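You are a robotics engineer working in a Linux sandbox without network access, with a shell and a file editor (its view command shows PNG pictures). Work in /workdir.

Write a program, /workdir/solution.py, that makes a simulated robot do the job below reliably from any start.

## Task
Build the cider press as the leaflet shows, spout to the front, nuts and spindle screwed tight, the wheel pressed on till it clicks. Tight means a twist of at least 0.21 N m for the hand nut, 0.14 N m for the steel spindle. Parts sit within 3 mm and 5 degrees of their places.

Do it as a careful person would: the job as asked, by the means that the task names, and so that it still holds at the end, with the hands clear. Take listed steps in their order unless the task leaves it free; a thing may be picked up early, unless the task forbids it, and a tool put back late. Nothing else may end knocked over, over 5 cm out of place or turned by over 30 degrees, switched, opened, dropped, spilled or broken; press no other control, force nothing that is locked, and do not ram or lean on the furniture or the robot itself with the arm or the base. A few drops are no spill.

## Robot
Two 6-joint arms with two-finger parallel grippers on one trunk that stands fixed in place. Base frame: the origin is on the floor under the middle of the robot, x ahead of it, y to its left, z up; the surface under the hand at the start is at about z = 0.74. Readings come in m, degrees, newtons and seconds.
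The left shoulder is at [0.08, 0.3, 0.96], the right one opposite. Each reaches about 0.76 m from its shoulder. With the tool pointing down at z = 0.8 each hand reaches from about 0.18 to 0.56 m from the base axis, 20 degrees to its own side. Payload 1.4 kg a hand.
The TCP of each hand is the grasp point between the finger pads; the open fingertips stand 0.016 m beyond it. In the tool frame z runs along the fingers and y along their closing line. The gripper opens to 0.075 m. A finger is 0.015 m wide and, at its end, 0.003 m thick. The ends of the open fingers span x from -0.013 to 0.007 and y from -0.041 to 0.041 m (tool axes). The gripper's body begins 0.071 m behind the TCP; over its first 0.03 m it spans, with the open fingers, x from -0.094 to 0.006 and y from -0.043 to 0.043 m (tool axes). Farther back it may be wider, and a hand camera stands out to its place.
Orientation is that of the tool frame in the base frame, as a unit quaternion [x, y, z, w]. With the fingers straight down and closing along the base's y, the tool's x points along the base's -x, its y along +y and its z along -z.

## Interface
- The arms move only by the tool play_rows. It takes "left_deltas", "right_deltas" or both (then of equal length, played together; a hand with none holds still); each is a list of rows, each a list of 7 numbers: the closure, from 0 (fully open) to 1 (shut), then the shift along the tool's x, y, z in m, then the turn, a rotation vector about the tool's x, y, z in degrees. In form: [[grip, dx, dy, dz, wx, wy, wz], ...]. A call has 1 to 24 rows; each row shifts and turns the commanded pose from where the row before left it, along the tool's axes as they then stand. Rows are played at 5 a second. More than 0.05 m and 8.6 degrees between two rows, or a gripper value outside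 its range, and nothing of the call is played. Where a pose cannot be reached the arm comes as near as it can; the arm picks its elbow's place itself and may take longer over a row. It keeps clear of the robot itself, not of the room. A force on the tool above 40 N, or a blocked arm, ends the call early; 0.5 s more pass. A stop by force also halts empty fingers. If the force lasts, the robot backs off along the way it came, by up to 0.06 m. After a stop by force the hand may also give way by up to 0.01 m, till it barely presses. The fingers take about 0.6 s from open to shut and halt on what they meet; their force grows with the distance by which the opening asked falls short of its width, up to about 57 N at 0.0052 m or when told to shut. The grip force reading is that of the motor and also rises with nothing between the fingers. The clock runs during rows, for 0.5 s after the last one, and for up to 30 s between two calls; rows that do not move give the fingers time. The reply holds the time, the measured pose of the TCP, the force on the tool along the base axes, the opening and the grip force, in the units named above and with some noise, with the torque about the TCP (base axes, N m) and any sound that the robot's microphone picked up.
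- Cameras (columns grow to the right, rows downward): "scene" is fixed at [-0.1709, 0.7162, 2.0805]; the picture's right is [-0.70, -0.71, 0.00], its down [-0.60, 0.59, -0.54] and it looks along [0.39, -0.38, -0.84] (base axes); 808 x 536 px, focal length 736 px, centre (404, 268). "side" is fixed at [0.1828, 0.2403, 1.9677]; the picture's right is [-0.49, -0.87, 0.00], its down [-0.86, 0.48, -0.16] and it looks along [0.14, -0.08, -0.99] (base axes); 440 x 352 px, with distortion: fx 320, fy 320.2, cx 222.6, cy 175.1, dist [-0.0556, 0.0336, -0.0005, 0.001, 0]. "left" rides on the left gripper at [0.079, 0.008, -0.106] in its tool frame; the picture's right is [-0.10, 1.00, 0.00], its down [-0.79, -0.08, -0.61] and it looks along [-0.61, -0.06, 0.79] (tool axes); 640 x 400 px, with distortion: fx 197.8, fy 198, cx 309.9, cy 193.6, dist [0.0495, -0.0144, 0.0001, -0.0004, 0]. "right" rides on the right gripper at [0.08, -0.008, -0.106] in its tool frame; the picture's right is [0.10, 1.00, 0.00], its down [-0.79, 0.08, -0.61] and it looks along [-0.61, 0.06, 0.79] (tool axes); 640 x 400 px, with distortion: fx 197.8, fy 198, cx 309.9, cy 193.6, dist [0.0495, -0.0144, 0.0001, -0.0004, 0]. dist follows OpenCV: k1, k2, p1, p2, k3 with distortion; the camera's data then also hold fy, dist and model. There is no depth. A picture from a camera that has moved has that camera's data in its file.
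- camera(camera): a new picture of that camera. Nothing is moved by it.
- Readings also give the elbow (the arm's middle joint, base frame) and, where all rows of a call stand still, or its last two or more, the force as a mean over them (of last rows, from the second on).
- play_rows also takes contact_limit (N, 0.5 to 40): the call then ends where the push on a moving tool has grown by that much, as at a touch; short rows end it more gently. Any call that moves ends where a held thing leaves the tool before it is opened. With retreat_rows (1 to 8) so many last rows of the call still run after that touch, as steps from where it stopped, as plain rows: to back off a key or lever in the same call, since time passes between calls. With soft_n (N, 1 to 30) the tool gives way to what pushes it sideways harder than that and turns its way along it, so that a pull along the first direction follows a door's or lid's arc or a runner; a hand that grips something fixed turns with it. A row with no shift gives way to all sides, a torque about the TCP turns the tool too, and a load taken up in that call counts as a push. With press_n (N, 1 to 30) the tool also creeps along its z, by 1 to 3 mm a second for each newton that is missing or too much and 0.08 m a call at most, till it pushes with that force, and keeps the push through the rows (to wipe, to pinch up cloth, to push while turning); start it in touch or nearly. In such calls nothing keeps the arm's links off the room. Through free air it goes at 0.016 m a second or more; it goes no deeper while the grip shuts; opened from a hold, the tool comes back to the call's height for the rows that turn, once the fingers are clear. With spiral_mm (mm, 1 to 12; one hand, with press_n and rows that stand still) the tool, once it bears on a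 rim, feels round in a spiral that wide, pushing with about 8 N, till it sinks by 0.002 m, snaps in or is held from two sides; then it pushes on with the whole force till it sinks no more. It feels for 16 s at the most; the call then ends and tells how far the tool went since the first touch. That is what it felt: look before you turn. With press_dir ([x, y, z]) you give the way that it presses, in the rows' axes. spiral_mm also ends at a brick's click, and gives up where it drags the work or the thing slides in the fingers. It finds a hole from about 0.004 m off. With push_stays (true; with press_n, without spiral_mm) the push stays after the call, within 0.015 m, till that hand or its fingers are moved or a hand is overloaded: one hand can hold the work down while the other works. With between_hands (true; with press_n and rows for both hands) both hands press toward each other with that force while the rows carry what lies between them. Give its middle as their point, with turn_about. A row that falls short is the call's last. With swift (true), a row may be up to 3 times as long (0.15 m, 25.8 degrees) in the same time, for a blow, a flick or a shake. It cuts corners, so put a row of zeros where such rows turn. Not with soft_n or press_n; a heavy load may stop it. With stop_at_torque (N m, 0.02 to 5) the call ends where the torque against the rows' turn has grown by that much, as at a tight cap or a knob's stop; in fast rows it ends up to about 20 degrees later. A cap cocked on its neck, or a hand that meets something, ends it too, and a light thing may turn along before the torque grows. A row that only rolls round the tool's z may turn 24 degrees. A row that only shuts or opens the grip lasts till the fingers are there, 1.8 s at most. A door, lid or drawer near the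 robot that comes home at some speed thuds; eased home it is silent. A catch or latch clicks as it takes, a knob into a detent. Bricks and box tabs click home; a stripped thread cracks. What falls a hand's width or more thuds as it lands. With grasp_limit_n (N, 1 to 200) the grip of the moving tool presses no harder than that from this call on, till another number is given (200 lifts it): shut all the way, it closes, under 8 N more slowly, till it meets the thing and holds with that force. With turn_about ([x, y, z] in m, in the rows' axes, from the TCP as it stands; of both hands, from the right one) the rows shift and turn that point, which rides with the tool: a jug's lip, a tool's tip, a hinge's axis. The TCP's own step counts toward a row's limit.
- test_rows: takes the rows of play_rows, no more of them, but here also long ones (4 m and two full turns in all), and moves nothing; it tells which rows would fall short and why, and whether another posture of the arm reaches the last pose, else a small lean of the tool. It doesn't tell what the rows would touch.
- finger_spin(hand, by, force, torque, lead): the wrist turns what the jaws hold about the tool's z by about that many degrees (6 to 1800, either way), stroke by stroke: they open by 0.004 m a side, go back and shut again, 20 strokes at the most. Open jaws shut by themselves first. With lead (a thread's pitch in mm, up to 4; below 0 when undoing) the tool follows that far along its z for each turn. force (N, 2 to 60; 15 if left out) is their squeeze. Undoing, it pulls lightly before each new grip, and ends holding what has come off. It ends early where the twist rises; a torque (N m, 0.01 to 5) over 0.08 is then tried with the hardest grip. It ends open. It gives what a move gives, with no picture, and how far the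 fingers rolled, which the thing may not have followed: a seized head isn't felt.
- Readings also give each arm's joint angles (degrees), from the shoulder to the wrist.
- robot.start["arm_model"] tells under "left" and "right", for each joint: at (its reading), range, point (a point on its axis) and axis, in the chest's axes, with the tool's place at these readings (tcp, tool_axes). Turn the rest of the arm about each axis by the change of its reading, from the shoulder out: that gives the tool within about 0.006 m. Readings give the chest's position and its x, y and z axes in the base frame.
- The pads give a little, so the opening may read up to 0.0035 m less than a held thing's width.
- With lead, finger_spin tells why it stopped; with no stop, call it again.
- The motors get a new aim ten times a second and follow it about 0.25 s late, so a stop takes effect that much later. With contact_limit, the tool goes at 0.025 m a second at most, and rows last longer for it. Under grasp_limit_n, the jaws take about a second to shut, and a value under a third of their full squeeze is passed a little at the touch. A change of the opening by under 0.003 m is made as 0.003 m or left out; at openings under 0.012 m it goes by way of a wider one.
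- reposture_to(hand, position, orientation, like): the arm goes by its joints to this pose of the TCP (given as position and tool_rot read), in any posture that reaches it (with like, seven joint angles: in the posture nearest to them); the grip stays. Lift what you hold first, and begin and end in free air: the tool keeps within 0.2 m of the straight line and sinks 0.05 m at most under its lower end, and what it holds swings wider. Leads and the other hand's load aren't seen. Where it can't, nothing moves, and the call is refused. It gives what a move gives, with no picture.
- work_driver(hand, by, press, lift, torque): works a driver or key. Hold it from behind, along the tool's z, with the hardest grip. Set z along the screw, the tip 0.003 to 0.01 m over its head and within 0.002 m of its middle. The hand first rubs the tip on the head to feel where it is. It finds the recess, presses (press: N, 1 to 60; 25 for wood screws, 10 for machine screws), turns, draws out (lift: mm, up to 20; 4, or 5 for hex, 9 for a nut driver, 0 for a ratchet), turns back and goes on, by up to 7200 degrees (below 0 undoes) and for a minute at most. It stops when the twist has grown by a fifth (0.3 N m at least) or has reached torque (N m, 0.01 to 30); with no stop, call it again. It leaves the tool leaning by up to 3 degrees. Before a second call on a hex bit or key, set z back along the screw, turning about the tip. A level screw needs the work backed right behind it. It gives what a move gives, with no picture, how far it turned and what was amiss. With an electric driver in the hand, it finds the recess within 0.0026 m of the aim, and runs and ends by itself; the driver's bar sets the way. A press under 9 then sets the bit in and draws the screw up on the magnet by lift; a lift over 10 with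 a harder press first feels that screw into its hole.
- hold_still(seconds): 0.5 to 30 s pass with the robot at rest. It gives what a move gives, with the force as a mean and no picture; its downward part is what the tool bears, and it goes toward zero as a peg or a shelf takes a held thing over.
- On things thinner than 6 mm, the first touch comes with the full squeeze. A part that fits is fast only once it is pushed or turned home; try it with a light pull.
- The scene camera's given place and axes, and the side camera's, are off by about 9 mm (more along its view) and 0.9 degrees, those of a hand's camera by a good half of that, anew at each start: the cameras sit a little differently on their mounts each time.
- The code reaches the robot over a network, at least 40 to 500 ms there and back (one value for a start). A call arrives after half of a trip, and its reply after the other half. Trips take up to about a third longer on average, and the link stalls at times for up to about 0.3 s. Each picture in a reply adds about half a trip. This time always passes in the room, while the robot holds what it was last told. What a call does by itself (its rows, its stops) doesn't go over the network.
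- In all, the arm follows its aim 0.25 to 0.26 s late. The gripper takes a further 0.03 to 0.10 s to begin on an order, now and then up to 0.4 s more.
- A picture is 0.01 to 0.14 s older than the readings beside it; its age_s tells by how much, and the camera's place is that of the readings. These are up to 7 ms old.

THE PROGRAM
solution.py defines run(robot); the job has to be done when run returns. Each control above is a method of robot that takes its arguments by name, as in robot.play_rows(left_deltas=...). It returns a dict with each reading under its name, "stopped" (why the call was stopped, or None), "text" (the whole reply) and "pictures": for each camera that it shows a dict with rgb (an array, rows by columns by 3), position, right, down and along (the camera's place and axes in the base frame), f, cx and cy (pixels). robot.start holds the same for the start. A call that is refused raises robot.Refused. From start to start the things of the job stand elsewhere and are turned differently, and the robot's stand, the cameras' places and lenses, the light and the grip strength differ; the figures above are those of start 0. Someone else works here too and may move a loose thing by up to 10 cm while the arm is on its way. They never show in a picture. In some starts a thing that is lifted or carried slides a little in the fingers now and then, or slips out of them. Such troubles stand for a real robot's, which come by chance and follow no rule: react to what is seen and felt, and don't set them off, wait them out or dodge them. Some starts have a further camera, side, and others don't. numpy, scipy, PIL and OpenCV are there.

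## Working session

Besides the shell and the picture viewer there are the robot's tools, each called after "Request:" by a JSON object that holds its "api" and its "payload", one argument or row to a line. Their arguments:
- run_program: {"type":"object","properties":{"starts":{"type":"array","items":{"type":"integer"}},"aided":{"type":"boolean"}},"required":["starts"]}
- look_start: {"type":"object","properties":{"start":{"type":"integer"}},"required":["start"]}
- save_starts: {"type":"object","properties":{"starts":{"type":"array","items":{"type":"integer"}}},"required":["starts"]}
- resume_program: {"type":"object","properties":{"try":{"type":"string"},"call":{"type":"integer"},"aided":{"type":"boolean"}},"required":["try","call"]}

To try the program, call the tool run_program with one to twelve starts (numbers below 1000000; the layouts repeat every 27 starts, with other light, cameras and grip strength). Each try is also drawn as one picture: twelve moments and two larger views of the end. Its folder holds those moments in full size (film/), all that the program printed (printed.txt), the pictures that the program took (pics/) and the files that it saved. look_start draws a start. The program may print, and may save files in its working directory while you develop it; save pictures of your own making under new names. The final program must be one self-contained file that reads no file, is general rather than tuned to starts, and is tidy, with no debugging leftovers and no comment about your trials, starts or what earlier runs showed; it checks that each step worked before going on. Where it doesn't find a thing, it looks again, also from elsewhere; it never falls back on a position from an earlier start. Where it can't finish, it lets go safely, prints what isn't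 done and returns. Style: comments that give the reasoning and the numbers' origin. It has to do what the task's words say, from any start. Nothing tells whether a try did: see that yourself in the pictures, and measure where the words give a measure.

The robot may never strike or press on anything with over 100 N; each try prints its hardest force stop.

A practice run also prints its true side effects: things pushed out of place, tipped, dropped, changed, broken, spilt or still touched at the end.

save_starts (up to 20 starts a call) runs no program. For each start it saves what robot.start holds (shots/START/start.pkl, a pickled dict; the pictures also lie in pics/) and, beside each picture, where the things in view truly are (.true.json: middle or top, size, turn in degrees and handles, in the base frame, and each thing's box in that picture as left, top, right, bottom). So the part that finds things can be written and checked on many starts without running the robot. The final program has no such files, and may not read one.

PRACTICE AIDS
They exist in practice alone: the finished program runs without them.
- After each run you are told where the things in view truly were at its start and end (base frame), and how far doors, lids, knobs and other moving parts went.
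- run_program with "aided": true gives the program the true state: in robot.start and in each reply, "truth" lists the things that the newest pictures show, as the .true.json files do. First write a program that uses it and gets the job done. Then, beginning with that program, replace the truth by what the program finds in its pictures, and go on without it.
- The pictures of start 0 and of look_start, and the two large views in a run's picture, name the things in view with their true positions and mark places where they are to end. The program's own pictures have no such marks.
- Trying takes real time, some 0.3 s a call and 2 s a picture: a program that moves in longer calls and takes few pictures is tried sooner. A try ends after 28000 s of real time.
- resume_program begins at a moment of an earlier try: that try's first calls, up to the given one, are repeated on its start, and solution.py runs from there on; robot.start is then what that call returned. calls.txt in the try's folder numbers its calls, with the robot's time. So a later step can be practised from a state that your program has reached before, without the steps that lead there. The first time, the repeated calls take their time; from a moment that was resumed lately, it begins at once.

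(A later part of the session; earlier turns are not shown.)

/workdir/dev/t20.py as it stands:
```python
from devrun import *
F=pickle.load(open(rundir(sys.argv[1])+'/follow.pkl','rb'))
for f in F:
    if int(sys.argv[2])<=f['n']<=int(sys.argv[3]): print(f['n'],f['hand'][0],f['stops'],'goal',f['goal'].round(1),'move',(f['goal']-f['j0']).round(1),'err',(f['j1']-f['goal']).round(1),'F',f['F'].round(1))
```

Request:
{"api": "run_program", "payload": {
  "starts": [166,172,187,170,176,177,173,178,164,167,175,184],
  "aided": true
}}

```text
start 166: the program ran to its end; ended at 2570 s after 1394 calls; force stops 4, the hardest at 51 N; side effects: cp beam is still touched; picture: runs/037_start166/film.png
truly, at the start (base frame, m): juice pan middle [0.49, 0.372, 0.752], turned -180.0 degrees; slotted ring middle [0.707, 0.417, 0.75], turned -95.0 degrees; oak stave middle [0.418, -0.197, 0.798], turned -86.0 degrees; oak stave middle [0.422, -0.25, 0.798], turned -86.0 degrees; oak stave middle [0.425, -0.304, 0.798], turned -86.0 degrees; oak stave middle [0.429, -0.358, 0.798], turned -86.0 degrees; oak stave middle [0.468, -0.193, 0.798], turned -86.0 degrees; oak stave middle [0.472, -0.247, 0.798], turned -86.0 degrees; oak stave middle [0.475, -0.301, 0.798], turned -86.0 degrees; oak stave middle [0.479, -0.355, 0.798], turned -86.0 degrees; top hoop middle [0.622, -0.238, 0.749], turned 136.0 degrees; wooden ram middle [0.624, -0.448, 0.798], turned -40.0 degrees; cross beam middle [0.433, 0.04, 0.751], turned -89.0 degrees; hand nut middle [0.4, 0.489, 0.749], turned -70.0 degrees; hand nut middle [0.407, 0.219, 0.749], turned -91.0 degrees; steel spindle middle [0.508, -0.485, 0.751], turned -105.0 degrees
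truly, at the end (base frame, m): juice pan middle [0.578, 0.051, 0.774], turned -90.0 degrees; slotted ring middle [0.594, 0.051, 0.776], turned -136.0 degrees; oak stave middle [0.636, 0.006, 0.82], turned -136.0 degrees; oak stave middle [0.553, 0.093, 0.82], turned 44.0 degrees; oak stave middle [0.536, 0.052, 0.82], turned -91.0 degrees; oak stave middle [0.592, -0.009, 0.82], turned -1.0 degrees; oak stave middle [0.595, 0.111, 0.82], turned -1.0 degrees; oak stave middle [0.552, 0.01, 0.82], turned -46.0 degrees; oak stave middle [0.638, 0.093, 0.82], turned -46.0 degrees; oak stave middle [0.656, 0.049, 0.82], turned -91.0 degrees; top hoop middle [0.599, 0.051, 0.867], turned -137.0 degrees; wooden ram middle [0.594, 0.05, 0.832], turned 6.0 degrees; cross beam middle [0.27, 0.551, 1.08], turned -128.0 degrees; hand nut middle [0.4, 0.489, 0.749], turned -70.0 degrees; hand nut middle [0.407, 0.219, 0.749], turned -91.0 degrees; steel spindle middle [0.508, -0.485, 0.751], turned -105.0 degrees
hoop: the hoop is not where it was. | ram: the ram is not where it was. | ram: the ram was not found. | !! call 750 heard None stopped stopped in row 5 (right hand): the arm was blocked; the commanded pose is now t | beam: the right arm was stopped: stopped in row 5 (right hand): the arm was blocked; the commanded pose is now | ... | !! call 1390 heard None stopped stopped in row 19 (left hand): the arm was blocked; the commanded pose is now  | beam: the left arm was stopped: stopped in row 19 (left hand): the arm was blocked; the commanded pose is now  | RESULT done 12 failures [(10, 'hoop', 1), (11, 'ram', 2), (12, 'beam', 11)] time 3160 wait 2833 robot 2570 cal rss 252

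start 172: the program ran to its end; ended at 844 s after 463 calls; force stops 0; side effects: none; picture: runs/037_start172/film.png
truly, at the start (base frame, m): juice pan middle [0.536, 0.317, 0.752], turned -179.0 degrees; slotted ring middle [0.741, 0.289, 0.75], turned -98.0 degrees; oak stave middle [0.446, -0.243, 0.798], turned -87.0 degrees; oak stave middle [0.448, -0.297, 0.798], turned -87.0 degrees; oak stave middle [0.451, -0.351, 0.798], turned -87.0 degrees; oak stave middle [0.453, -0.405, 0.798], turned -87.0 degrees; oak stave middle [0.496, -0.241, 0.798], turned -87.0 degrees; oak stave middle [0.498, -0.295, 0.798], turned -87.0 degrees; oak stave middle [0.501, -0.349, 0.798], turned -87.0 degrees; oak stave middle [0.503, -0.403, 0.798], turned -87.0 degrees; top hoop middle [0.706, -0.29, 0.749], turned 170.0 degrees; wooden ram middle [0.714, -0.463, 0.798], turned -140.0 degrees; cross beam middle [0.471, -0.055, 0.751], turned 78.0 degrees; hand nut middle [0.483, 0.479, 0.749], turned -115.0 degrees; hand nut middle [0.465, 0.132, 0.749], turned 132.0 degrees; steel spindle middle [0.484, -0.571, 0.751], turned 22.0 degrees
truly, at the end (base frame, m): juice pan middle [0.627, 0.001, 0.774], turned -90.0 degrees; slotted ring middle [0.643, 0.001, 0.776], turned -135.0 degrees; oak stave middle [0.643, 0.061, 0.82], turned 0.0 degrees; oak stave middle [0.601, 0.043, 0.82], turned 45.0 degrees; oak stave middle [0.686, -0.044, 0.82], turned 45.0 degrees; oak stave middle [0.444, -0.406, 0.798], turned -89.0 degrees; oak stave middle [0.495, -0.243, 0.798], turned -89.0 degrees; oak stave middle [0.496, -0.297, 0.798], turned -89.0 degrees; oak stave middle [0.497, -0.351, 0.798], turned -89.0 degrees; oak stave middle [0.703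, 0.0, 0.82], turned -90.0 degrees; top hoop middle [0.706, -0.29, 0.749], turned 170.0 degrees; wooden ram middle [0.714, -0.463, 0.798], turned -140.0 degrees; cross beam middle [0.471, -0.055, 0.751], turned 78.0 degrees; hand nut middle [0.483, 0.479, 0.749], turned -115.0 degrees; hand nut middle [0.465, 0.132, 0.749], turned 132.0 degrees; steel spindle middle [0.484, -0.571, 0.751], turned 22.0 degrees
stave: the stave is not where it was. | RESULT done 6 failures [(6, 'stave', 11)] time 977 wait 786 robot 844 calls 463 rss 249

start 187: the program ran to its end; ended at 5523 s after 3365 calls; force stops 0; side effects: none; picture: runs/037_start187/film.png
truly, at the start (base frame, m): juice pan middle [0.49, 0.522, 0.752], turned -180.0 degrees; slotted ring middle [0.717, 0.46, 0.75], turned 156.0 degrees; oak stave middle [0.44, -0.031, 0.798], turned -97.0 degrees; oak stave middle [0.433, -0.084, 0.798], turned -97.0 degrees; oak stave middle [0.427, -0.138, 0.798], turned -97.0 degrees; oak stave middle [0.42, -0.192, 0.798], turned -97.0 degrees; oak stave middle [0.489, -0.037, 0.798], turned -97.0 degrees; oak stave middle [0.483, -0.09, 0.798], turned -97.0 degrees; oak stave middle [0.476, -0.144, 0.798], turned -97.0 degrees; oak stave middle [0.47, -0.198, 0.798], turned -97.0 degrees; top hoop middle [0.684, -0.099, 0.749], turned 36.0 degrees; wooden ram middle [0.671, -0.286, 0.798], turned 116.0 degrees; cross beam middle [0.398, 0.18, 0.751], turned -94.0 degrees; hand nut middle [0.425, 0.658, 0.749], turned -82.0 degrees; hand nut middle [0.404, 0.364, 0.749], turned -89.0 degrees; steel spindle middle [0.433, -0.342, 0.753], turned 75.0 degrees
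truly, at the end (base frame, m): juice pan middle [0.58, 0.201, 0.774], turned -90.0 degrees; slotted ring middle [0.596, 0.201, 0.776], turned 133.0 degrees; oak stave middle [0.599, 0.26, 0.82], turned -2.0 degrees; oak stave middle [0.64, 0.241, 0.82], turned -47.0 degrees; oak stave middle [0.594, 0.14, 0.82], turned -2.0 degrees; oak stave middle [0.552, 0.16, 0.82], turned -47.0 degrees; oak stave middle [0.536, 0.204, 0.82], turned -92.0 degrees; oak stave middle [0.656, 0.199, 0.82], turned -92.0 degrees; oak stave middle [0.638, 0.157, 0.82], turned -137.0 degrees; oak stave middle [0.556, 0.245, 0.82], turned 43.0 degrees; top hoop middle [0.595, 0.198, 0.867], turned 134.0 degrees; wooden ram middle [0.595, 0.202, 0.832], turned -171.0 degrees; cross beam middle [0.596, 0.201, 0.916], turned 90.0 degrees; hand nut middle [0.595, 0.078, 0.936], turned -158.0 degrees; hand nut middle [0.595, 0.322, 0.936], turned -94.0 degrees; steel spindle middle [0.596, 0.201, 0.93], turned -135.0 degrees
stave: the stave is not where it was. | stave: the stave was not found. | stave: the stave is not where it was. | stave: the stave was not found. | stave: the stave did not go into its seat. | ... | nut: the nut did not go into its seat. | wheel: the wheel is out of reach. | RESULT done 16 failures [(7, 'stave', 3), (8, 'stave', 3), (9, 'stave', 9), (11, 'ram', 1), (12, 'beam', 10),  rss 249

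start 170: the program ran to its end; ended at 2330 s after 1206 calls; force stops 0; side effects: none; picture: runs/037_start170/film.png
truly, at the start (base frame, m): juice pan middle [0.54, 0.372, 0.752], turned -180.0 degrees; slotted ring middle [0.754, 0.351, 0.75], turned 145.0 degrees; oak stave middle [0.446, -0.195, 0.798], turned -77.0 degrees; oak stave middle [0.458, -0.248, 0.798], turned -77.0 degrees; oak stave middle [0.47, -0.301, 0.798], turned -77.0 degrees; oak stave middle [0.482, -0.353, 0.798], turned -77.0 degrees; oak stave middle [0.494, -0.184, 0.798], turned -77.0 degrees; oak stave middle [0.506, -0.237, 0.798], turned -77.0 degrees; oak stave middle [0.518, -0.29, 0.798], turned -77.0 degrees; oak stave middle [0.53, -0.342, 0.798], turned -77.0 degrees; top hoop middle [0.758, -0.214, 0.749], turned 2.0 degrees; wooden ram middle [0.666, -0.463, 0.798], turned -86.0 degrees; cross beam middle [0.44, 0.031, 0.751], turned 88.0 degrees; hand nut middle [0.464, 0.504, 0.749], turned -99.0 degrees; hand nut middle [0.463, 0.208, 0.749], turned -106.0 degrees; steel spindle middle [0.63, -0.29, 0.751], turned -104.0 degrees
truly, at the end (base frame, m): juice pan middle [0.628, 0.05, 0.774], turned -89.0 degrees; slotted ring middle [0.645, 0.05, 0.776], turned 135.0 degrees; oak stave middle [0.644, 0.11, 0.82], turned 0.0 degrees; oak stave middle [0.602, 0.093, 0.82], turned 45.0 degrees; oak stave middle [0.687, 0.008, 0.82], turned 45.0 degrees; oak stave middle [0.687, 0.093, 0.82], turned -45.0 degrees; oak stave middle [0.645, -0.01, 0.82], turned 0.0 degrees; oak stave middle [0.602, 0.008, 0.82], turned -45.0 degrees; oak stave middle [0.705, 0.05, 0.82], turned -90.0 degrees; oak stave middle [0.585, 0.051, 0.82], turned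 -90.0 degrees; top hoop middle [0.645, 0.05, 0.867], turned 135.0 degrees; wooden ram middle [0.643, 0.051, 0.832], turned -26.0 degrees; cross beam middle [0.645, 0.049, 0.916], turned 90.0 degrees; hand nut middle [0.464, 0.504, 0.749], turned -99.0 degrees; hand nut middle [0.645, -0.073, 0.937], turned -145.0 degrees; steel spindle middle [0.624, -0.294, 0.751], turned -90.0 degrees
stave: the stave did not go into its seat. | nut: the nut is not where it was. | nut: the nut was not found. | nut: the place of the nut is out of reach. | RESULT done 13 failures [(8, 'stave', 1), (13, 'nut', 12)] time 2811 wait 2537 robot 2330 calls 1206 rss 251

start 176: the program ran to its end; ended at 4261 s after 2567 calls; force stops 0; side effects: cp wheel is still touched; picture: runs/037_start176/film.png
truly, at the start (base frame, m): juice pan middle [0.54, 0.372, 0.752], turned -180.0 degrees; slotted ring middle [0.743, 0.349, 0.75], turned 12.0 degrees; oak stave middle [0.47, -0.184, 0.798], turned -90.0 degrees; oak stave middle [0.47, -0.238, 0.798], turned -90.0 degrees; oak stave middle [0.47, -0.292, 0.798], turned -90.0 degrees; oak stave middle [0.47, -0.346, 0.798], turned -90.0 degrees; oak stave middle [0.52, -0.184, 0.798], turned -90.0 degrees; oak stave middle [0.52, -0.238, 0.798], turned -90.0 degrees; oak stave middle [0.52, -0.292, 0.798], turned -90.0 degrees; oak stave middle [0.52, -0.346, 0.798], turned -90.0 degrees; top hoop middle [0.652, -0.23, 0.749], turned 88.0 degrees; wooden ram middle [0.69, -0.424, 0.798], turned -15.0 degrees; cross beam middle [0.473, 0.007, 0.751], turned 71.0 degrees; hand nut middle [0.472, 0.511, 0.749], turned -80.0 degrees; hand nut middle [0.502, 0.208, 0.749], turned -117.0 degrees; steel spindle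 middle [0.416, -0.359, 0.751], turned -51.0 degrees
truly, at the end (base frame, m): juice pan middle [0.625, 0.05, 0.774], turned -89.0 degrees; slotted ring middle [0.642, 0.05, 0.776], turned 3.0 degrees; oak stave middle [0.687, 0.01, 0.82], turned -132.0 degrees; oak stave middle [0.638, 0.11, 0.82], turned 3.0 degrees; oak stave middle [0.645, -0.01, 0.82], turned -177.0 degrees; oak stave middle [0.597, 0.089, 0.82], turned 48.0 degrees; oak stave middle [0.702, 0.054, 0.82], turned -87.0 degrees; oak stave middle [0.682, 0.095, 0.82], turned -42.0 degrees; oak stave middle [0.602, 0.005, 0.82], turned -41.0 degrees; oak stave middle [0.583, 0.047, 0.82], turned -87.0 degrees; top hoop middle [0.644, 0.05, 0.867], turned -176.0 degrees; wooden ram middle [0.643, 0.05, 0.832], turned 38.0 degrees; cross beam middle [0.644, 0.049, 0.916], turned 90.0 degrees; hand nut middle [0.645, 0.172, 0.936], turned -158.0 degrees; hand nut middle [0.645, -0.072, 0.936], turned -171.0 degrees; steel spindle middle [0.644, 0.049, 0.93], turned -150.0 degrees
/workdir/dev/sol.py:931: RuntimeWarning: divide by zero encountered in scalar divide
  scatter = 0.22 * (1 + (24 / (self.joints[2] - STRAIGHT)) ** 4)
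stave: the stave did not go into its seat. | hoop: the hoop cannot be brought to its place as it is held. | nut: the nut did not go into its seat. | spindle: the spindle did not get tight. | !! call 2269 heard None stopped stopped in row 6 (left hand): the held thing left the tool; the commanded pose | ... | !! call 2563 heard None stopped stopped in row 3 (right hand): the arm was blocked; the commanded pose is now  | wheel: the right arm was stopped: stopped in row 3 (right hand): the arm was blocked; the commanded pose is no | RESULT done 16 failures [(3, 'stave', 1), (10, 'hoop', 1), (13, 'nut', 1), (15, 'spindle', 1), (16, 'wheel', 1 rss 251

start 177: the program ran to its end; ended at 1819 s after 1073 calls; force stops 0; side effects: cp stave4 is still touched; picture: runs/037_start177/film.png
truly, at the start (base frame, m): juice pan middle [0.39, 0.372, 0.752], turned -180.0 degrees; slotted ring middle [0.581, 0.374, 0.75], turned 8.0 degrees; oak stave middle [0.344, -0.194, 0.798], turned -95.0 degrees; oak stave middle [0.339, -0.247, 0.798], turned -95.0 degrees; oak stave middle [0.335, -0.301, 0.798], turned -95.0 degrees; oak stave middle [0.33, -0.355, 0.798], turned -95.0 degrees; oak stave middle [0.393, -0.198, 0.798], turned -95.0 degrees; oak stave middle [0.389, -0.252, 0.798], turned -95.0 degrees; oak stave middle [0.384, -0.305, 0.798], turned -95.0 degrees; oak stave middle [0.38, -0.359, 0.798], turned -95.0 degrees; top hoop middle [0.662, -0.195, 0.749], turned 47.0 degrees; wooden ram middle [0.6, -0.383, 0.798], turned -74.0 degrees; cross beam middle [0.335, 0.023, 0.751], turned -94.0 degrees; hand nut middle [0.32, 0.481, 0.749], turned -113.0 degrees; hand nut middle [0.338, 0.207, 0.749], turned -106.0 degrees; steel spindle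 middle [0.438, -0.104, 0.766], turned -41.0 degrees
truly, at the end (base frame, m): juice pan middle [0.482, 0.05, 0.774], turned -90.0 degrees; slotted ring middle [0.499, 0.05, 0.776], turned 0.0 degrees; oak stave middle [0.542, 0.092, 0.82], turned -45.0 degrees; oak stave middle [0.56, 0.049, 0.82], turned -90.0 degrees; oak stave middle [0.457, 0.007, 0.82], turned -45.0 degrees; oak stave middle [0.279, -0.585, 1.094], turned -51.0 degrees; oak stave middle [0.5, 0.109, 0.82], turned 0.0 degrees; oak stave middle [0.542, 0.007, 0.82], turned -135.0 degrees; oak stave middle [0.457, 0.092, 0.82], turned -135.0 degrees; oak stave middle [0.515, -0.397, 0.745], turned -178.0 degrees; top hoop middle [0.662, -0.195, 0.749], turned 47.0 degrees; wooden ram middle [0.6, -0.383, 0.798], turned -74.0 degrees; cross beam middle [0.335, 0.023, 0.751], turned -94.0 degrees; hand nut middle [0.32, 0.481, 0.749], turned -113.0 degrees; hand nut middle [0.338, 0.207, 0.749], turned -106.0 degrees; steel spindle middle [0.438, -0.104, 0.766], turned -41.0 degrees
stave: the stave did not go into its seat. | !! call 659 heard thud stopped stopped in row 8 (right hand): the held thing left the tool; the commanded pose | stave: the right arm was stopped: stopped in row 8 (right hand): the held thing left the tool; the commanded p | stave: the stave did not go into its seat. | stave: the stave cannot be brought to its place as it is held. | RESULT done 8 failures [(5, 'stave', 1), (7, 'stave', 1), (8, 'stave', 11)] time 3084 wait 2750 robot 1819 cal rss 248

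start 173: the program ran to its end; ended at 1232 s after 663 calls; force stops 0; side effects: none; picture: runs/037_start173/film.png
truly, at the start (base frame, m): juice pan middle [0.44, 0.322, 0.752], turned -180.0 degrees; slotted ring middle [0.644, 0.282, 0.75], turned 22.0 degrees; oak stave middle [0.422, -0.225, 0.798], turned -98.0 degrees; oak stave middle [0.415, -0.279, 0.798], turned -98.0 degrees; oak stave middle [0.407, -0.332, 0.798], turned -98.0 degrees; oak stave middle [0.4, -0.386, 0.798], turned -98.0 degrees; oak stave middle [0.472, -0.232, 0.798], turned -98.0 degrees; oak stave middle [0.464, -0.286, 0.798], turned -98.0 degrees; oak stave middle [0.457, -0.339, 0.798], turned -98.0 degrees; oak stave middle [0.449, -0.393, 0.798], turned -98.0 degrees; top hoop middle [0.724, -0.255, 0.749], turned 68.0 degrees; wooden ram middle [0.68, -0.446, 0.798], turned 35.0 degrees; cross beam middle [0.377, -0.038, 0.751], turned -107.0 degrees; hand nut middle [0.362, 0.429, 0.749], turned -79.0 degrees; hand nut middle [0.358, 0.178, 0.749], turned -105.0 degrees; steel spindle middle [0.311, -0.452, 0.749], turned -68.0 degrees
truly, at the end (base frame, m): juice pan middle [0.528, -0.002, 0.774], turned -92.0 degrees; slotted ring middle [0.545, -0.003, 0.776], turned -4.0 degrees; oak stave middle [0.584, -0.048, 0.82], turned -139.0 degrees; oak stave middle [0.484, 0.005, 0.81], turned -95.0 degrees; oak stave middle [0.505, 0.043, 0.82], turned -139.0 degrees; oak stave middle [0.499, -0.042, 0.82], turned 131.0 degrees; oak stave middle [0.549, 0.057, 0.82], turned 176.0 degrees; oak stave middle [0.483, 0.004, 0.827], turned -94.0 degrees; oak stave middle [0.605, -0.007, 0.82], turned -94.0 degrees; oak stave middle [0.59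, 0.037, 0.82], turned -49.0 degrees; top hoop middle [0.724, -0.255, 0.749], turned 68.0 degrees; wooden ram middle [0.68, -0.446, 0.798], turned 35.0 degrees; cross beam middle [0.377, -0.038, 0.751], turned -107.0 degrees; hand nut middle [0.362, 0.429, 0.749], turned -79.0 degrees; hand nut middle [0.358, 0.178, 0.749], turned -105.0 degrees; steel spindle middle [0.311, -0.452, 0.749], turned -68.0 degrees
/workdir/dev/sol.py:931: RuntimeWarning: divide by zero encountered in scalar divide
  scatter = 0.22 * (1 + (24 / (self.joints[2] - STRAIGHT)) ** 4)
stave: the stave sits askew. | stave: the stave was not found. | stave: the stave is out of reach. | RESULT done 9 failures [(7, 'stave', 1), (9, 'stave', 13)] time 1687 wait 1395 robot 1232 calls 663 rss 253

start 178: the program ran to its end; ended at 2573 s after 1515 calls; force stops 0; side effects: cp beam is still touched; cp beam does not stay where it was left; picture: runs/037_start178/film.png
truly, at the start (base frame, m): juice pan middle [0.49, 0.372, 0.752], turned -180.0 degrees; slotted ring middle [0.696, 0.303, 0.75], turned 71.0 degrees; oak stave middle [0.42, -0.184, 0.798], turned -90.0 degrees; oak stave middle [0.42, -0.238, 0.798], turned -90.0 degrees; oak stave middle [0.42, -0.292, 0.798], turned -90.0 degrees; oak stave middle [0.42, -0.346, 0.798], turned -90.0 degrees; oak stave middle [0.47, -0.184, 0.798], turned -90.0 degrees; oak stave middle [0.47, -0.238, 0.798], turned -90.0 degrees; oak stave middle [0.47, -0.292, 0.798], turned -90.0 degrees; oak stave middle [0.47, -0.346, 0.798], turned -90.0 degrees; top hoop middle [0.693, -0.226, 0.749], turned -69.0 degrees; wooden ram middle [0.661, -0.457, 0.798], turned -40.0 degrees; cross beam middle [0.415, -0.004, 0.751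], turned -71.0 degrees; hand nut middle [0.409, 0.478, 0.749], turned -80.0 degrees; hand nut middle [0.44, 0.195, 0.749], turned -67.0 degrees; steel spindle middle [0.349, -0.388, 0.746], turned -146.0 degrees
truly, at the end (base frame, m): juice pan middle [0.578, 0.051, 0.774], turned -90.0 degrees; slotted ring middle [0.594, 0.051, 0.776], turned 44.0 degrees; oak stave middle [0.635, 0.008, 0.82], turned -136.0 degrees; oak stave middle [0.595, 0.111, 0.82], turned -1.0 degrees; oak stave middle [0.549, 0.008, 0.82], turned -46.0 degrees; oak stave middle [0.552, 0.095, 0.82], turned 44.0 degrees; oak stave middle [0.652, 0.05, 0.82], turned -91.0 degrees; oak stave middle [0.532, 0.052, 0.82], turned -91.0 degrees; oak stave middle [0.592, -0.009, 0.82], turned 179.0 degrees; oak stave middle [0.636, 0.091, 0.82], turned -46.0 degrees; top hoop middle [0.589, 0.05, 0.867], turned -46.0 degrees; wooden ram middle [0.595, 0.05, 0.832], turned 2.0 degrees; cross beam middle [0.578, -0.301, 1.147], turned -139.0 degrees; hand nut middle [0.409, 0.478, 0.749], turned -80.0 degrees; hand nut middle [0.44, 0.195, 0.749], turned -67.0 degrees; steel spindle middle [0.349, -0.388, 0.746], turned -146.0 degrees
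beam: the beam did not go into its seat. | !! call 1079 heard None stopped stopped in row 18 (left hand): the arm was blocked; the commanded pose is now  | beam: the left arm was stopped: stopped in row 18 (left hand): the arm was blocked; the commanded pose is now  | beam: the beam did not go into its seat. | !! call 1236 heard None stopped stopped in row 24 (left hand): the arm was blocked; the commanded pose is now  | ... | beam: the right arm was stopped: stopped in row 20 (right hand): the arm was blocked; the commanded pose is no | !! call 1514 heard None stopped stopped in row 23 (right hand): the arm was blocked; the commanded pose is now | RESULT done 12 failures [(12, 'beam', 11)] time 3364 wait 3076 robot 2572 calls 1515 rss 248

start 164: the program ran to its end; ended at 3705 s after 2476 calls; force stops 0; side effects: none; picture: runs/037_start164/film.png
truly, at the start (base frame, m): juice pan middle [0.492, 0.421, 0.752], turned 180.0 degrees; slotted ring middle [0.694, 0.365, 0.75], turned -13.0 degrees; oak stave middle [0.4, -0.107, 0.798], turned -92.0 degrees; oak stave middle [0.398, -0.161, 0.798], turned -92.0 degrees; oak stave middle [0.396, -0.215, 0.798], turned -92.0 degrees; oak stave middle [0.394, -0.269, 0.798], turned -92.0 degrees; oak stave middle [0.45, -0.109, 0.798], turned -92.0 degrees; oak stave middle [0.448, -0.163, 0.798], turned -92.0 degrees; oak stave middle [0.446, -0.217, 0.798], turned -92.0 degrees; oak stave middle [0.444, -0.271, 0.798], turned -92.0 degrees; top hoop middle [0.658, -0.183, 0.749], turned 154.0 degrees; wooden ram middle [0.558, -0.377, 0.798], turned -176.0 degrees; cross beam middle [0.424, 0.081, 0.751], turned -87.0 degrees; hand nut middle [0.448, 0.58, 0.749], turned -69.0 degrees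; hand nut middle [0.402, 0.27, 0.749], turned -82.0 degrees; steel spindle middle [0.392, -0.368, 0.751], turned -164.0 degrees
truly, at the end (base frame, m): juice pan middle [0.533, 0.423, 0.752], turned 104.0 degrees; slotted ring middle [0.694, 0.365, 0.75], turned -13.0 degrees; oak stave middle [0.4, -0.107, 0.798], turned -92.0 degrees; oak stave middle [0.398, -0.161, 0.798], turned -92.0 degrees; oak stave middle [0.396, -0.215, 0.798], turned -92.0 degrees; oak stave middle [0.394, -0.269, 0.798], turned -92.0 degrees; oak stave middle [0.45, -0.109, 0.798], turned -92.0 degrees; oak stave middle [0.448, -0.163, 0.798], turned -92.0 degrees; oak stave middle [0.446, -0.217, 0.798], turned -92.0 degrees; oak stave middle [0.444, -0.271, 0.798], turned -92.0 degrees; top hoop middle [0.658, -0.183, 0.749], turned 154.0 degrees; wooden ram middle [0.558, -0.377, 0.798], turned -176.0 degrees; cross beam middle [0.424, 0.081, 0.751], turned -87.0 degrees; hand nut middle [0.448, 0.58, 0.749], turned -69.0 degrees; hand nut middle [0.402, 0.27, 0.749], turned -82.0 degrees; steel spindle middle [0.392, -0.368, 0.751], turned -164.0 degrees
!! call 92 heard None stopped stopped in row 7 (left hand): the held thing left the tool; the commanded pose i | pan: the left arm was stopped: stopped in row 7 (left hand): the held thing left the tool; the commanded pose  | pan: the pan did not go into its seat. | !! call 1744 heard None stopped stopped in row 17 (left hand): the arm was blocked; the commanded pose is now  | pan: the left arm was stopped: stopped in row 17 (left hand): the arm was blocked; the commanded pose is now t | ... | !! call 2470 heard None stopped stopped in row 5 (left hand): the held thing left the tool; the commanded pose | pan: the left arm was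 stopped: stopped in row 5 (left hand): the held thing left the tool; the commanded pose  | RESULT done 0 failures [(0, 'pan', 11)] time 4687 wait 4416 robot 3705 calls 2476 rss 248

start 167: the program ran to its end; ended at 5005 s after 2664 calls; force stops 0; side effects: none; picture: runs/037_start167/film.png
truly, at the start (base frame, m): juice pan middle [0.49, 0.322, 0.752], turned -180.0 degrees; slotted ring middle [0.718, 0.387, 0.75], turned -15.0 degrees; oak stave middle [0.409, -0.224, 0.798], turned -93.0 degrees; oak stave middle [0.406, -0.278, 0.798], turned -93.0 degrees; oak stave middle [0.403, -0.332, 0.798], turned -93.0 degrees; oak stave middle [0.4, -0.386, 0.798], turned -93.0 degrees; oak stave middle [0.459, -0.227, 0.798], turned -93.0 degrees; oak stave middle [0.456, -0.281, 0.798], turned -93.0 degrees; oak stave middle [0.453, -0.335, 0.798], turned -93.0 degrees; oak stave middle [0.45, -0.388, 0.798], turned -93.0 degrees; top hoop middle [0.638, -0.29, 0.749], turned -58.0 degrees; wooden ram middle [0.597, -0.489, 0.798], turned 62.0 degrees; cross beam middle [0.414, -0.016, 0.751], turned 109.0 degrees; hand nut middle [0.411, 0.42, 0.749], turned -64.0 degrees; hand nut middle [0.436, 0.172, 0.749], turned -92.0 degrees; steel spindle middle [0.462, -0.541, 0.751], turned 23.0 degrees
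truly, at the end (base frame, m): juice pan middle [0.579, 0.002, 0.774], turned -90.0 degrees; slotted ring middle [0.595, 0.002, 0.776], turned -47.0 degrees; oak stave middle [0.637, -0.042, 0.82], turned -137.0 degrees; oak stave middle [0.552, -0.04, 0.82], turned -47.0 degrees; oak stave middle [0.593, -0.058, 0.82], turned -2.0 degrees; oak stave middle [0.536, 0.004, 0.82], turned 88.0 degrees; oak stave middle [0.598, 0.061, 0.82], turned -2.0 degrees; oak stave middle [0.554, 0.045, 0.82], turned -137.0 degrees; oak stave middle [0.639, 0.043, 0.82], turned -47.0 degrees; oak stave middle [0.656, 0.0, 0.82], turned -92.0 degrees; top hoop middle [0.595, 0.001, 0.867], turned -2.0 degrees; wooden ram middle [0.597, 0.001, 0.832], turned 111.0 degrees; cross beam middle [0.594, 0.001, 0.916], turned -90.0 degrees; hand nut middle [0.595, 0.122, 0.936], turned -162.0 degrees; hand nut middle [0.595, -0.122, 0.936], turned -168.0 degrees; steel spindle middle [0.594, 0.001, 0.93], turned -149.0 degrees
stave: the stave did not go into its seat. | beam: the beam cannot be brought to its place as it is held. | !! call 942 heard None stopped stopped in row 21 (right hand): the arm was blocked; the commanded pose is now  | beam: the right arm was stopped: stopped in row 21 (right hand): the arm was blocked; the commanded pose is no | !! call 949 heard None stopped stopped in row 13 (right hand): the arm was blocked; the commanded pose is now  | ... | !! call 2653 heard None stopped stopped in row 3 (right hand): the arm was blocked; the commanded pose is now  | wheel: the right arm was stopped: stopped in row 3 (right hand): the arm was blocked; the commanded pose is no | RESULT done 16 failures [(8, 'stave', 1), (12, 'beam', 3), (15, 'spindle', 1), (16, 'wheel', 11)]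 time 5879 wa rss 250

start 175: the program ran to its end; ended at 1247 s after 746 calls; force stops 0; side effects: cp beam is still touched; picture: runs/037_start175/film.png
truly, at the start (base frame, m): juice pan middle [0.49, 0.522, 0.752], turned -180.0 degrees; slotted ring middle [0.703, 0.633, 0.75], turned -178.0 degrees; oak stave middle [0.401, -0.045, 0.798], turned -89.0 degrees; oak stave middle [0.402, -0.099, 0.798], turned -89.0 degrees; oak stave middle [0.403, -0.153, 0.798], turned -89.0 degrees; oak stave middle [0.404, -0.207, 0.798], turned -89.0 degrees; oak stave middle [0.451, -0.045, 0.798], turned -89.0 degrees; oak stave middle [0.452, -0.099, 0.798], turned -89.0 degrees; oak stave middle [0.453, -0.153, 0.798], turned -89.0 degrees; oak stave middle [0.454, -0.207, 0.798], turned -89.0 degrees; top hoop middle [0.687, -0.072, 0.749], turned -50.0 degrees; wooden ram middle [0.574, -0.322, 0.798], turned 173.0 degrees; cross beam middle [0.423, 0.149, 0.751], turned -98.0 degrees; hand nut middle [0.4, 0.631, 0.749], turned -98.0 degrees; hand nut middle [0.39, 0.339, 0.749], turned -91.0 degrees; steel spindle middle [0.54, -0.176, 0.751], turned -57.0 degrees
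truly, at the end (base frame, m): juice pan middle [0.579, 0.2, 0.774], turned -90.0 degrees; slotted ring middle [0.594, 0.2, 0.776], turned 135.0 degrees; oak stave middle [0.636, 0.242, 0.82], turned -45.0 degrees; oak stave middle [0.535, 0.2, 0.82], turned -90.0 degrees; oak stave middle [0.595, 0.138, 0.82], turned 0.0 degrees; oak stave middle [0.655, 0.2, 0.82], turned -90.0 degrees; oak stave middle [0.595, 0.258, 0.82], turned 0.0 degrees; oak stave middle [0.553, 0.241, 0.82], turned 45.0 degrees; oak stave middle [0.639, 0.157, 0.82], turned -135.0 degrees; oak stave middle [0.552, 0.156, 0.82], turned -45.0 degrees; top hoop middle [0.595, 0.195, 0.867], turned 1.0 degrees; wooden ram middle [0.595, 0.198, 0.832], turned -172.0 degrees; cross beam middle [0.264, -0.552, 1.078], turned -49.0 degrees; hand nut middle [0.4, 0.631, 0.749], turned -98.0 degrees; hand nut middle [0.39, 0.339, 0.749], turned -91.0 degrees; steel spindle middle [0.54, -0.176, 0.751], turned -57.0 degrees
!! call 225 heard None stopped stopped in row 11 (left hand): the arm was blocked (hand on something outside); | stave: the left arm was stopped: stopped in row 11 (left hand): the arm was blocked (hand on something outside | !! call 690 heard None stopped stopped in row 23 (right hand): the arm was blocked; the commanded pose is now  | beam: the right arm was stopped: stopped in row 23 (right hand): the arm was blocked; the commanded pose is no | !! call 695 heard None stopped stopped in row 12 (right hand): the arm was blocked; the commanded pose is now  | ... | !! call 742 heard None stopped stopped in row 10 (right hand): the arm was blocked; the commanded pose is now  | beam: the right arm was stopped: stopped in row 10 (right hand): the arm was blocked; the commanded pose is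 no | RESULT done 12 failures [(3, 'stave', 1), (12, 'beam', 11)] time 1648 wait 1370 robot 1247 calls 746 rss 249

start 184: the program ran to its end; ended at 6268 s after 3538 calls; force stops 0; side effects: none; picture: runs/037_start184/film.png
truly, at the start (base frame, m): juice pan middle [0.49, 0.422, 0.752], turned -180.0 degrees; slotted ring middle [0.674, 0.325, 0.75], turned 89.0 degrees; oak stave middle [0.424, -0.106, 0.798], turned -98.0 degrees; oak stave middle [0.417, -0.16, 0.798], turned -98.0 degrees; oak stave middle [0.409, -0.213, 0.798], turned -98.0 degrees; oak stave middle [0.402, -0.267, 0.798], turned -98.0 degrees; oak stave middle [0.473, -0.113, 0.798], turned -98.0 degrees; oak stave middle [0.466, -0.166, 0.798], turned -98.0 degrees; oak stave middle [0.459, -0.22, 0.798], turned -98.0 degrees; oak stave middle [0.452, -0.273, 0.798], turned -98.0 degrees; top hoop middle [0.73, -0.143, 0.749], turned 145.0 degrees; wooden ram middle [0.735, -0.439, 0.798], turned -57.0 degrees; cross beam middle [0.418, 0.088, 0.751], turned -84.0 degrees; hand nut middle [0.397, 0.521, 0.749], turned -81.0 degrees; hand nut middle [0.414, 0.267, 0.749], turned -86.0 degrees; steel spindle middle [0.411, -0.426, 0.751], turned -105.0 degrees
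truly, at the end (base frame, m): juice pan middle [0.579, 0.1, 0.774], turned -90.0 degrees; slotted ring middle [0.595, 0.1, 0.776], turned 136.0 degrees; oak stave middle [0.553, 0.056, 0.82], turned -43.0 degrees; oak stave middle [0.534, 0.098, 0.82], turned -88.0 degrees; oak stave middle [0.636, 0.143, 0.82], turned -43.0 degrees; oak stave middle [0.551, 0.141, 0.82], turned -133.0 degrees; oak stave middle [0.638, 0.059, 0.82], turned -133.0 degrees; oak stave middle [0.654, 0.102, 0.82], turned -88.0 degrees; oak stave middle [0.593, 0.16, 0.82], turned 2.0 degrees; oak stave middle [0.596, 0.04, 0.82], turned -178.0 degrees; top hoop middle [0.593, 0.099, 0.867], turned -43.0 degrees; wooden ram middle [0.594, 0.098, 0.832], turned -13.0 degrees; cross beam middle [0.594, 0.099, 0.916], turned -90.0 degrees; hand nut middle [0.595, 0.222, 0.936], turned 153.0 degrees; hand nut middle [0.595, -0.022, 0.936], turned -83.0 degrees; steel spindle middle [0.594, 0.099, 0.93], turned -134.0 degrees
ring: the ring is not where it was. | spindle: the spindle did not get tight. | !! call 3139 heard None stopped stopped in row 3 (left hand): the arm was blocked; the commanded pose is now t | wheel: the left arm was stopped: stopped in row 3 (left hand): the arm was blocked; the commanded pose is now  | !! call 3161 heard None stopped stopped in row 3 (left hand): the arm was blocked; the commanded pose is now t | ... | !! call 3527 heard None stopped stopped in row 3 (left hand): the arm was blocked; the commanded pose is now t | wheel: the left arm was stopped: stopped in row 3 (left hand): the arm was blocked; the commanded pose is now  | RESULT done 16 failures [(1, 'ring', 1), (15, 'spindle', 9), (16, 'wheel', 11)] time 6886 wait 6483 robot 6268 rss 247
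```

```bash
cd /workdir; for r in 166 167 175 178 187; do echo "== $r"; grep -E '^(While|!!|-- fit 1[2-6]|\+\+ done 1[2-6]|    (take (beam|wheel)|by_|direct (beam|wheel)))' runs/037_start$r/log.txt | awk '/fit 12/{p=1} p' | cut -c1-125 | head -22; done
```

```text
== 166
-- fit 12 beam call 706 t 1374.0
    direct beam inf 706  F [-0.5 -0.1 -0.4] w43.8   
    by_hand 7.8 706  F [-0.5 -0.1 -0.4] w43.8   
    take beam left grip 1 tilt 30 at [0.44 0.05 0.75] ([433, 40, 751], -89.0)
    take beam right grip 7 tilt 49 at [ 0.4  -0.05  0.98] ([387, -57, 978], -18.0)
!! call 750 play_rows heard None stopped stopped in row 5 (right hand): the arm was blocked; the commanded pose is now the me
While fitting the beam: the right arm was stopped: stopped in row 5 (right hand): the arm was blocked; the commanded pose is 
-- fit 12 beam call 755 t 1464.8
    direct beam 3.8 755  F [-0.1  0.1  0.1] w45.9   
    take beam right grip 8 tilt 99 at [0.57 0.08 0.93] ([575, 65, 930], -90.0)
While fitting the beam: the beam did not go into its seat.
-- fit 12 beam call 1037 t 1906.4
    direct beam 25.5 1037  F [0.  0.  0.2] w45.9   
    by_hand 8.2 1037  F [0.  0.  0.2] w45.9   
    take beam right grip 7 tilt 92 at [0.6  0.06 0.96] ([602, 51, 958], -91.0)
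    take beam left grip 8 tilt 81 at [0.47 0.06 1.07] ([466, 49, 1073], -159.0)
!! call 1063 play_rows heard None stopped stopped in row 19 (left hand): the arm was blocked; the commanded pose is now the m
While fitting the beam: the left arm was stopped: stopped in row 19 (left hand): the arm was blocked; the commanded pose is n
!! call 1067 play_rows heard None stopped stopped in row 16 (left hand): the arm was blocked; the commanded pose is now the m
While fitting the beam: the left arm was stopped: stopped in row 16 (left hand): the arm was blocked; the commanded pose is n
-- fit 12 beam call 1072 t 1979.7
    direct beam 26.1 1072  F [ 0.4 -0.7 -5.4] w21.9   
== 167
-- fit 12 beam call 753 t 1374.8
    direct beam inf 753  F [-0.9 -1.1 -1.1] w75.0   
    by_hand 7.3 753  F [-0.9 -1.1 -1.1] w75.0   
    take beam left grip 0 tilt 21 at [ 0.41 -0.02  0.75] ([414, -16, 751], 109.0)
    take beam right grip 7 tilt 145 at [0.34 0.05 0.96] ([337, 50, 965], 157.0)
While fitting the beam: the beam cannot be brought to its place as it is held.
-- fit 12 beam call 939 t 1705.5
    direct beam inf 939  F [ 0.  -0.4 -0.2] w45.9   
    by_hand 9.1 939  F [ 0.  -0.4 -0.2] w45.9   
    take beam right grip 7 tilt 98 at [ 0.59 -0.02  0.93] ([596, -14, 931], 101.0)
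!! call 942 play_rows heard None stopped stopped in row 21 (right hand): the arm was blocked; the commanded pose is now the m
While fitting the beam: the right arm was stopped: stopped in row 21 (right hand): the arm was blocked; the commanded pose is
-- fit 12 beam call 947 t 1727.4
    direct beam inf 947  F [-0.2  0.2 -0.2] w45.9   
    by_hand 8.6 947  F [-0.2  0.2 -0.2] w45.9   
    take beam right grip 7 tilt 99 at [ 0.6  -0.01  1.1 ] ([596, -14, 931], 101.0)
!! call 949 play_rows heard None stopped stopped in row 13 (right hand): the arm was blocked; the commanded pose is now the m
While fitting the beam: the right arm was stopped: stopped in row 13 (right hand): the arm was blocked; the commanded pose is
-- fit 12 beam call 954 t 1741.4
    direct beam inf 954  F [-0.4 -0.1 -0.3] w45.9   
    by_hand 8.7 954  F [-0.4 -0.1 -0.3] w45.9   
    take beam right grip 7 tilt 116 at [0.5  0.07 0.98] ([596, -14, 931], 101.0)
== 175
-- fit 12 beam call 653 t 1081.7
    direct beam inf 653  F [-0.4 -0.8  0.1] w43.9   
    by_hand 7.5 653  F [-0.4 -0.8  0.1] w43.9   
    take beam left grip 0 tilt 15 at [0.42 0.14 0.75] ([423, 149, 751], -98.0)
    take beam right grip 8 tilt 114 at [0.35 0.02 0.98] ([358, 22, 978], -61.0)
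!! call 690 play_rows heard None stopped stopped in row 23 (right hand): the arm was blocked; the commanded pose is now the m
While fitting the beam: the right arm was stopped: stopped in row 23 (right hand): the arm was blocked; the commanded pose is
!! call 695 play_rows heard None stopped stopped in row 12 (right hand): the arm was blocked; the commanded pose is now the m
While fitting the beam: the right arm was stopped: stopped in row 12 (right hand): the arm was blocked; the commanded pose is
!! call 700 play_rows heard None stopped stopped in row 13 (right hand): the arm was blocked; the commanded pose is now the m
While fitting the beam: the right arm was stopped: stopped in row 13 (right hand): the arm was blocked; the commanded pose is
!! call 705 play_rows heard None stopped stopped in row 10 (right hand): the arm was blocked; the commanded pose is now the m
While fitting the beam: the right arm was stopped: stopped in row 10 (right hand): the arm was blocked; the commanded pose is
!! call 710 play_rows heard None stopped stopped in row 10 (right hand): the arm was blocked; the commanded pose is now the m
While fitting the beam: the right arm was stopped: stopped in row 10 (right hand): the arm was blocked; the commanded pose is
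!! call 715 play_rows heard None stopped stopped in row 10 (right hand): the arm was blocked; the commanded pose is now the m
While fitting the beam: the right arm was stopped: stopped in row 10 (right hand): the arm was blocked; the commanded pose is
!! call 720 play_rows heard None stopped stopped in row 9 (right hand): the arm was blocked; the commanded pose is now the me
While fitting the beam: the right arm was stopped: stopped in row 9 (right hand): the arm was blocked; the commanded pose is 
-- fit 12 beam call 725 t 1202.5
    direct beam 4.6 725  F [-0.1  0.1  0.1] w45.8   
    take beam right grip 7 tilt 42 at [0.47 0.12 0.87] ([348, 13, 956], -59.0)
== 178
-- fit 12 beam call 520 t 969.2
    direct beam inf 520  F [-1.2  0.3  0. ] w24.0   
    by_hand 7.5 520  F [-1.2  0.3  0. ] w24.0   
    take beam left grip 0 tilt 18 at [ 0.41 -0.    0.75] ([415, -4, 751], -71.0)
    take beam right grip 7 tilt 36 at [ 0.31 -0.03  0.97] ([309, -27, 970], -17.0)
While fitting the beam: the beam did not go into its seat.
-- fit 12 beam call 825 t 1441.5
    direct beam 3.4 825  F [-0.2  0.   0.2] w46.0   
    take beam right grip 7 tilt 92 at [0.59 0.06 0.96] ([590, 55, 958], -91.0)
While fitting the beam: the beam did not go into its seat.
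-- fit 12 beam call 1057 t 1783.2
    direct beam 24.5 1057  F [ 0.   0.2 -0.1] w46.0   
    by_hand 8.8 1057  F [ 0.   0.2 -0.1] w46.0   
    take beam right grip 7 tilt 93 at [0.59 0.06 0.96] ([592, 54, 958], -91.0)
    take beam left grip 8 tilt 88 at [0.36 0.04 0.99] ([369, 34, 984], -148.0)
!! call 1079 play_rows heard None stopped stopped in row 18 (left hand): the arm was blocked; the commanded pose is now the m
While fitting the beam: the left arm was stopped: stopped in row 18 (left hand): the arm was blocked; the commanded pose is n
-- fit 12 beam call 1084 t 1838.6
    direct beam 3.6 1084  F [-0.1  0.1 -4.8] w21.7   
    take beam left grip 7 tilt 99 at [ 0.5  -0.07  0.92] ([369, 34, 981], -148.0)
While fitting the beam: the beam did not go into its seat.
-- fit 12 beam call 1234 t 2075.4
== 187
-- fit 12 beam call 1642 t 2597.1
    direct beam inf 1642  F [-1.4 -0.1 -0.8] w43.9   
    by_hand 7.5 1642  F [-1.4 -0.1 -0.8] w43.9   
    take beam left grip 0 tilt 9 at [0.4  0.17 0.75] ([398, 180, 751], -94.0)
    take beam right grip 8 tilt 119 at [0.31 0.09 0.97] ([308, 97, 973], -25.0)
!! call 1683 play_rows heard None stopped stopped in row 19 (right hand): the arm was blocked; the commanded pose is now the 
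While fitting the beam: the right arm was stopped: stopped in row 19 (right hand): the arm was blocked; the commanded pose is
!! call 1688 play_rows heard None stopped stopped in row 10 (right hand): the arm was blocked; the commanded pose is now the 
While fitting the beam: the right arm was stopped: stopped in row 10 (right hand): the arm was blocked; the commanded pose is
!! call 1693 play_rows heard None stopped stopped in row 11 (right hand): the arm was blocked; the commanded pose is now the 
While fitting the beam: the right arm was stopped: stopped in row 11 (right hand): the arm was blocked; the commanded pose is
!! call 1698 play_rows heard None stopped stopped in row 10 (right hand): the arm was blocked; the commanded pose is now the 
While fitting the beam: the right arm was stopped: stopped in row 10 (right hand): the arm was blocked; the commanded pose is
!! call 1703 play_rows heard None stopped stopped in row 10 (right hand): the arm was blocked; the commanded pose is now the 
While fitting the beam: the right arm was stopped: stopped in row 10 (right hand): the arm was blocked; the commanded pose is
!! call 1708 play_rows heard None stopped stopped in row 10 (right hand): the arm was blocked; the commanded pose is now the 
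While fitting the beam: the right arm was stopped: stopped in row 10 (right hand): the arm was blocked; the commanded pose is
!! call 1713 play_rows heard None stopped stopped in row 10 (right hand): the arm was blocked; the commanded pose is now the 
While fitting the beam: the right arm was stopped: stopped in row 10 (right hand): the arm was blocked; the commanded pose is
!! call 1718 play_rows heard None stopped stopped in row 10 (right hand): the arm was blocked; the commanded pose is now the 
While fitting the beam: the right arm was stopped: stopped in row 10 (right hand): the arm was blocked; the commanded pose is
!! call 1723 play_rows heard None stopped stopped in row 9 (right hand): the arm was blocked; the commanded pose is now the m
```

```bash
cd /workdir/dev; python t20.py 037_start175 680 726 | cut -c1-200; echo; python t20.py 037_start187 1675 1690| cut -c1-200; echo;  python t20.py 037_start178 1070 1085 | cut -c1-200; grep -h '^!!' ../runs/037_start175/log.txt | cut -c1-400 | head -3
```

```text
680 r 1 goal [ 42.4 -13.2 140.6 -16.3  13.   77.4] move [ 0.  -0.2  0.   0.   0.   0. ] err [-0.1  0.2 -0.1  0.1 -0.1 -0. ] F [0.5 0.2 0.4]
681 r 1 goal [ 42.3 -13.2 140.6 -16.2  13.   77.4] move [ 0.  -0.2  0.   0.   0.   0. ] err [ 0.1  0.1 -0.   0.   0.   0. ] F [ 0.6  0.3 -0.4]
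682 r 1 goal [ 42.4 -13.2 140.6 -16.2  13.   77.4] move [ 0.  -0.1  0.   0.   0.   0. ] err [ 0.2 -0.1 -0.   0.2  0.2  0. ] F [ 0.5  0.3 -0.5]
685 l 4 goal [-25.7  13.2  87.5  57.6  40.3  30.5] move [ 4.  -1.7 -4.7  9.5  1.5  4.9] err [-0.2 -0.3  0.3 -0.5  0.3  0.1] F [-0.9 -0.6 -0.2]
688 l 1 goal [52. -8. 85. 55.  0.  0.] move [ 77.8 -20.9  -2.7  -2.1 -40.7 -30.6] err [ 0.2 -0.2  0.1 -0.7  0.3  0.1] F [-0.1  0.7 -0.6]
691 r 1 goal [ 47.   54.8  81.5 -49.7  37.8  93.5] move [  4.4  68.  -59.6 -37.7  24.5  17. ] err [ 0.4  0.4  0.2  3.8 -1.3 -5.5] F [0.7 0.6 0.7]
696 r 5 goal [ 47.3  49.3  80.2 -38.5  36.3  87.9] move [-0.1 -5.9 -1.6  7.4 -0.1 -0. ] err [ 0.   1.7  1.2  7.1 -0.6 -3.4] F [1. 1. 0.]
701 r 6 goal [ 47.3  45.2  77.2 -21.4  35.6  83.8] move [-0.1 -5.9 -4.   9.9 -0.1 -0. ] err [-0.   1.6  0.8  4.8 -0.8 -1.1] F [0.6 0.3 0.2]
706 r 3 goal [ 47.3  44.4  75.2 -11.2  34.7  82.8] move [-0.1 -2.4 -2.9  5.3 -0.  -0. ] err [ 0.1  1.2  0.9  2.3 -1.9  0. ] F [-0.1 -0.5  0.3]
711 r 3 goal [47.3 43.6 72.7 -3.2 32.3 82.8] move [-0.1 -2.  -3.5  5.5 -0.  -0. ] err [ 0.1  1.3  0.7  2.5 -1.9 -0.5] F [-0.3 -0.3 -1.7]
716 r 3 goal [47.4 43.4 69.3  5.2 30.1 82.4] move [-0.1 -1.6 -4.1  5.7 -0.  -0. ] err [ 0.   1.2  1.8  5.8 -1.1 -1.3] F [-0.6  0.4  0.1]
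721 r 3 goal [47.3 43.3 66.6 20.7 28.8 80.5] move [-0.1 -1.3 -4.6  5.9 -0.  -0. ] err [ 0.1  1.1  1.9  5.4 -0.2 -1.3] F [-0.3  0.3  0.2]
725 r 3 goal [47.3 43.6 63.3 34.8 28.4 78.7] move [-0.1 -1.  -5.2  6.1 -0.  -0. ] err [ 0.1  0.6  1.3  0.6 -0.1 -0.5] F [0.5 0.6 0.2]

1675 r 1 goal [ 40.2   6.2 122.2 -12.4 -28.4  66.7] move [0.2 0.  0.  0.  0.  0. ] err [-0.2  0.  -0.   0.   0.   0. ] F [ 0.5 -1.2  0. ]
1678 l 4 goal [-20.2  -2.  103.   60.8  28.1   2.2] move [ 3.6 -2.6 -5.1  9.5  1.3  3.9] err [ 0.1 -0.2 -0.2  0.1 -0.2  0.8] F [0.6 0.  0.3]
1681 l 1 goal [52. -8. 85. 55.  0.  0.] move [ 72.1  -5.8 -17.8  -5.9 -28.   -3. ] err [ 0.1 -0.3 -0.4 -1.  -0.9 -0.6] F [ 0.2 -0.2 -0.8]
1684 r 1 goal [ 46.3  52.8  85.1 -53.4  32.7  92.3] move [  6.2  46.6 -37.2 -43.1  60.1  26.4] err [ 1.4  0.7  1.7  3.6 -2.5 -1. ] F [-1.8 -0.6 -0.2]
1689 r 3 goal [ 47.8  49.6  86.3 -45.2  30.1  91.5] move [-0.  -3.9 -0.5  4.4 -0.  -0. ] err [-0.1  1.5  0.2  6.8 -0.2 -0.7] F [ 0.2 -0.1  0.2]

1070 l 1 goal [ -12.    27.9  141.4  -78.7   58.  -107.1] move [-0.2  0.   0.   0.   0.   0. ] err [-0.  -0.2  0.   0.2 -0.   0.2] F [0.6 0.  0.4]
1073 r 4 goal [ 19.2   2.2 149.  -53.1 -79.3 -80.5] move [-7.9 -3.4  1.4  6.5 -7.9 -4.6] err [-0.1  0.2  0.  -1.8 -0.3  0.6] F [ 0.4 -0.7 -0.2]
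1077 r 1 goal [-52.  -8.  85.  55.   0.   0.] move [-71.2 -10.3 -64.  109.9  79.6  79.9] err [ 0.  -0.3  0.3 -0.6  0.1  0.2] F [-0.5  0.6 -0.8]
1080 l 3 goal [-45.1  54.1  82.9 -47.5 -54.9  89.3] move [ -33.    26.3  -58.7   29.6 -112.8  195. ] err [   8.5  -26.4   33.4   -9.    56.1 -110.6] F [-0.3  0.  -2.5]
1083 l 3 goal [-36.6  23.8 114.2 -45.7   1.4 -21.2] move [ 0.1 -4.  -2.2  6.3  0.1  0. ] err [-0.   1.   0.8  3.  -0.  -0.1] F [-0.1  0.1 -4.8]
!! call 225 play_rows heard None stopped stopped in row 11 (left hand): the arm was blocked (hand on something outside); the commanded pose is now the measured one
!! call 690 play_rows heard None stopped stopped in row 23 (right hand): the arm was blocked; the commanded pose is now the measured one
!! call 695 play_rows heard None stopped stopped in row 12 (right hand): the arm was blocked; the commanded pose is now the measured one
```

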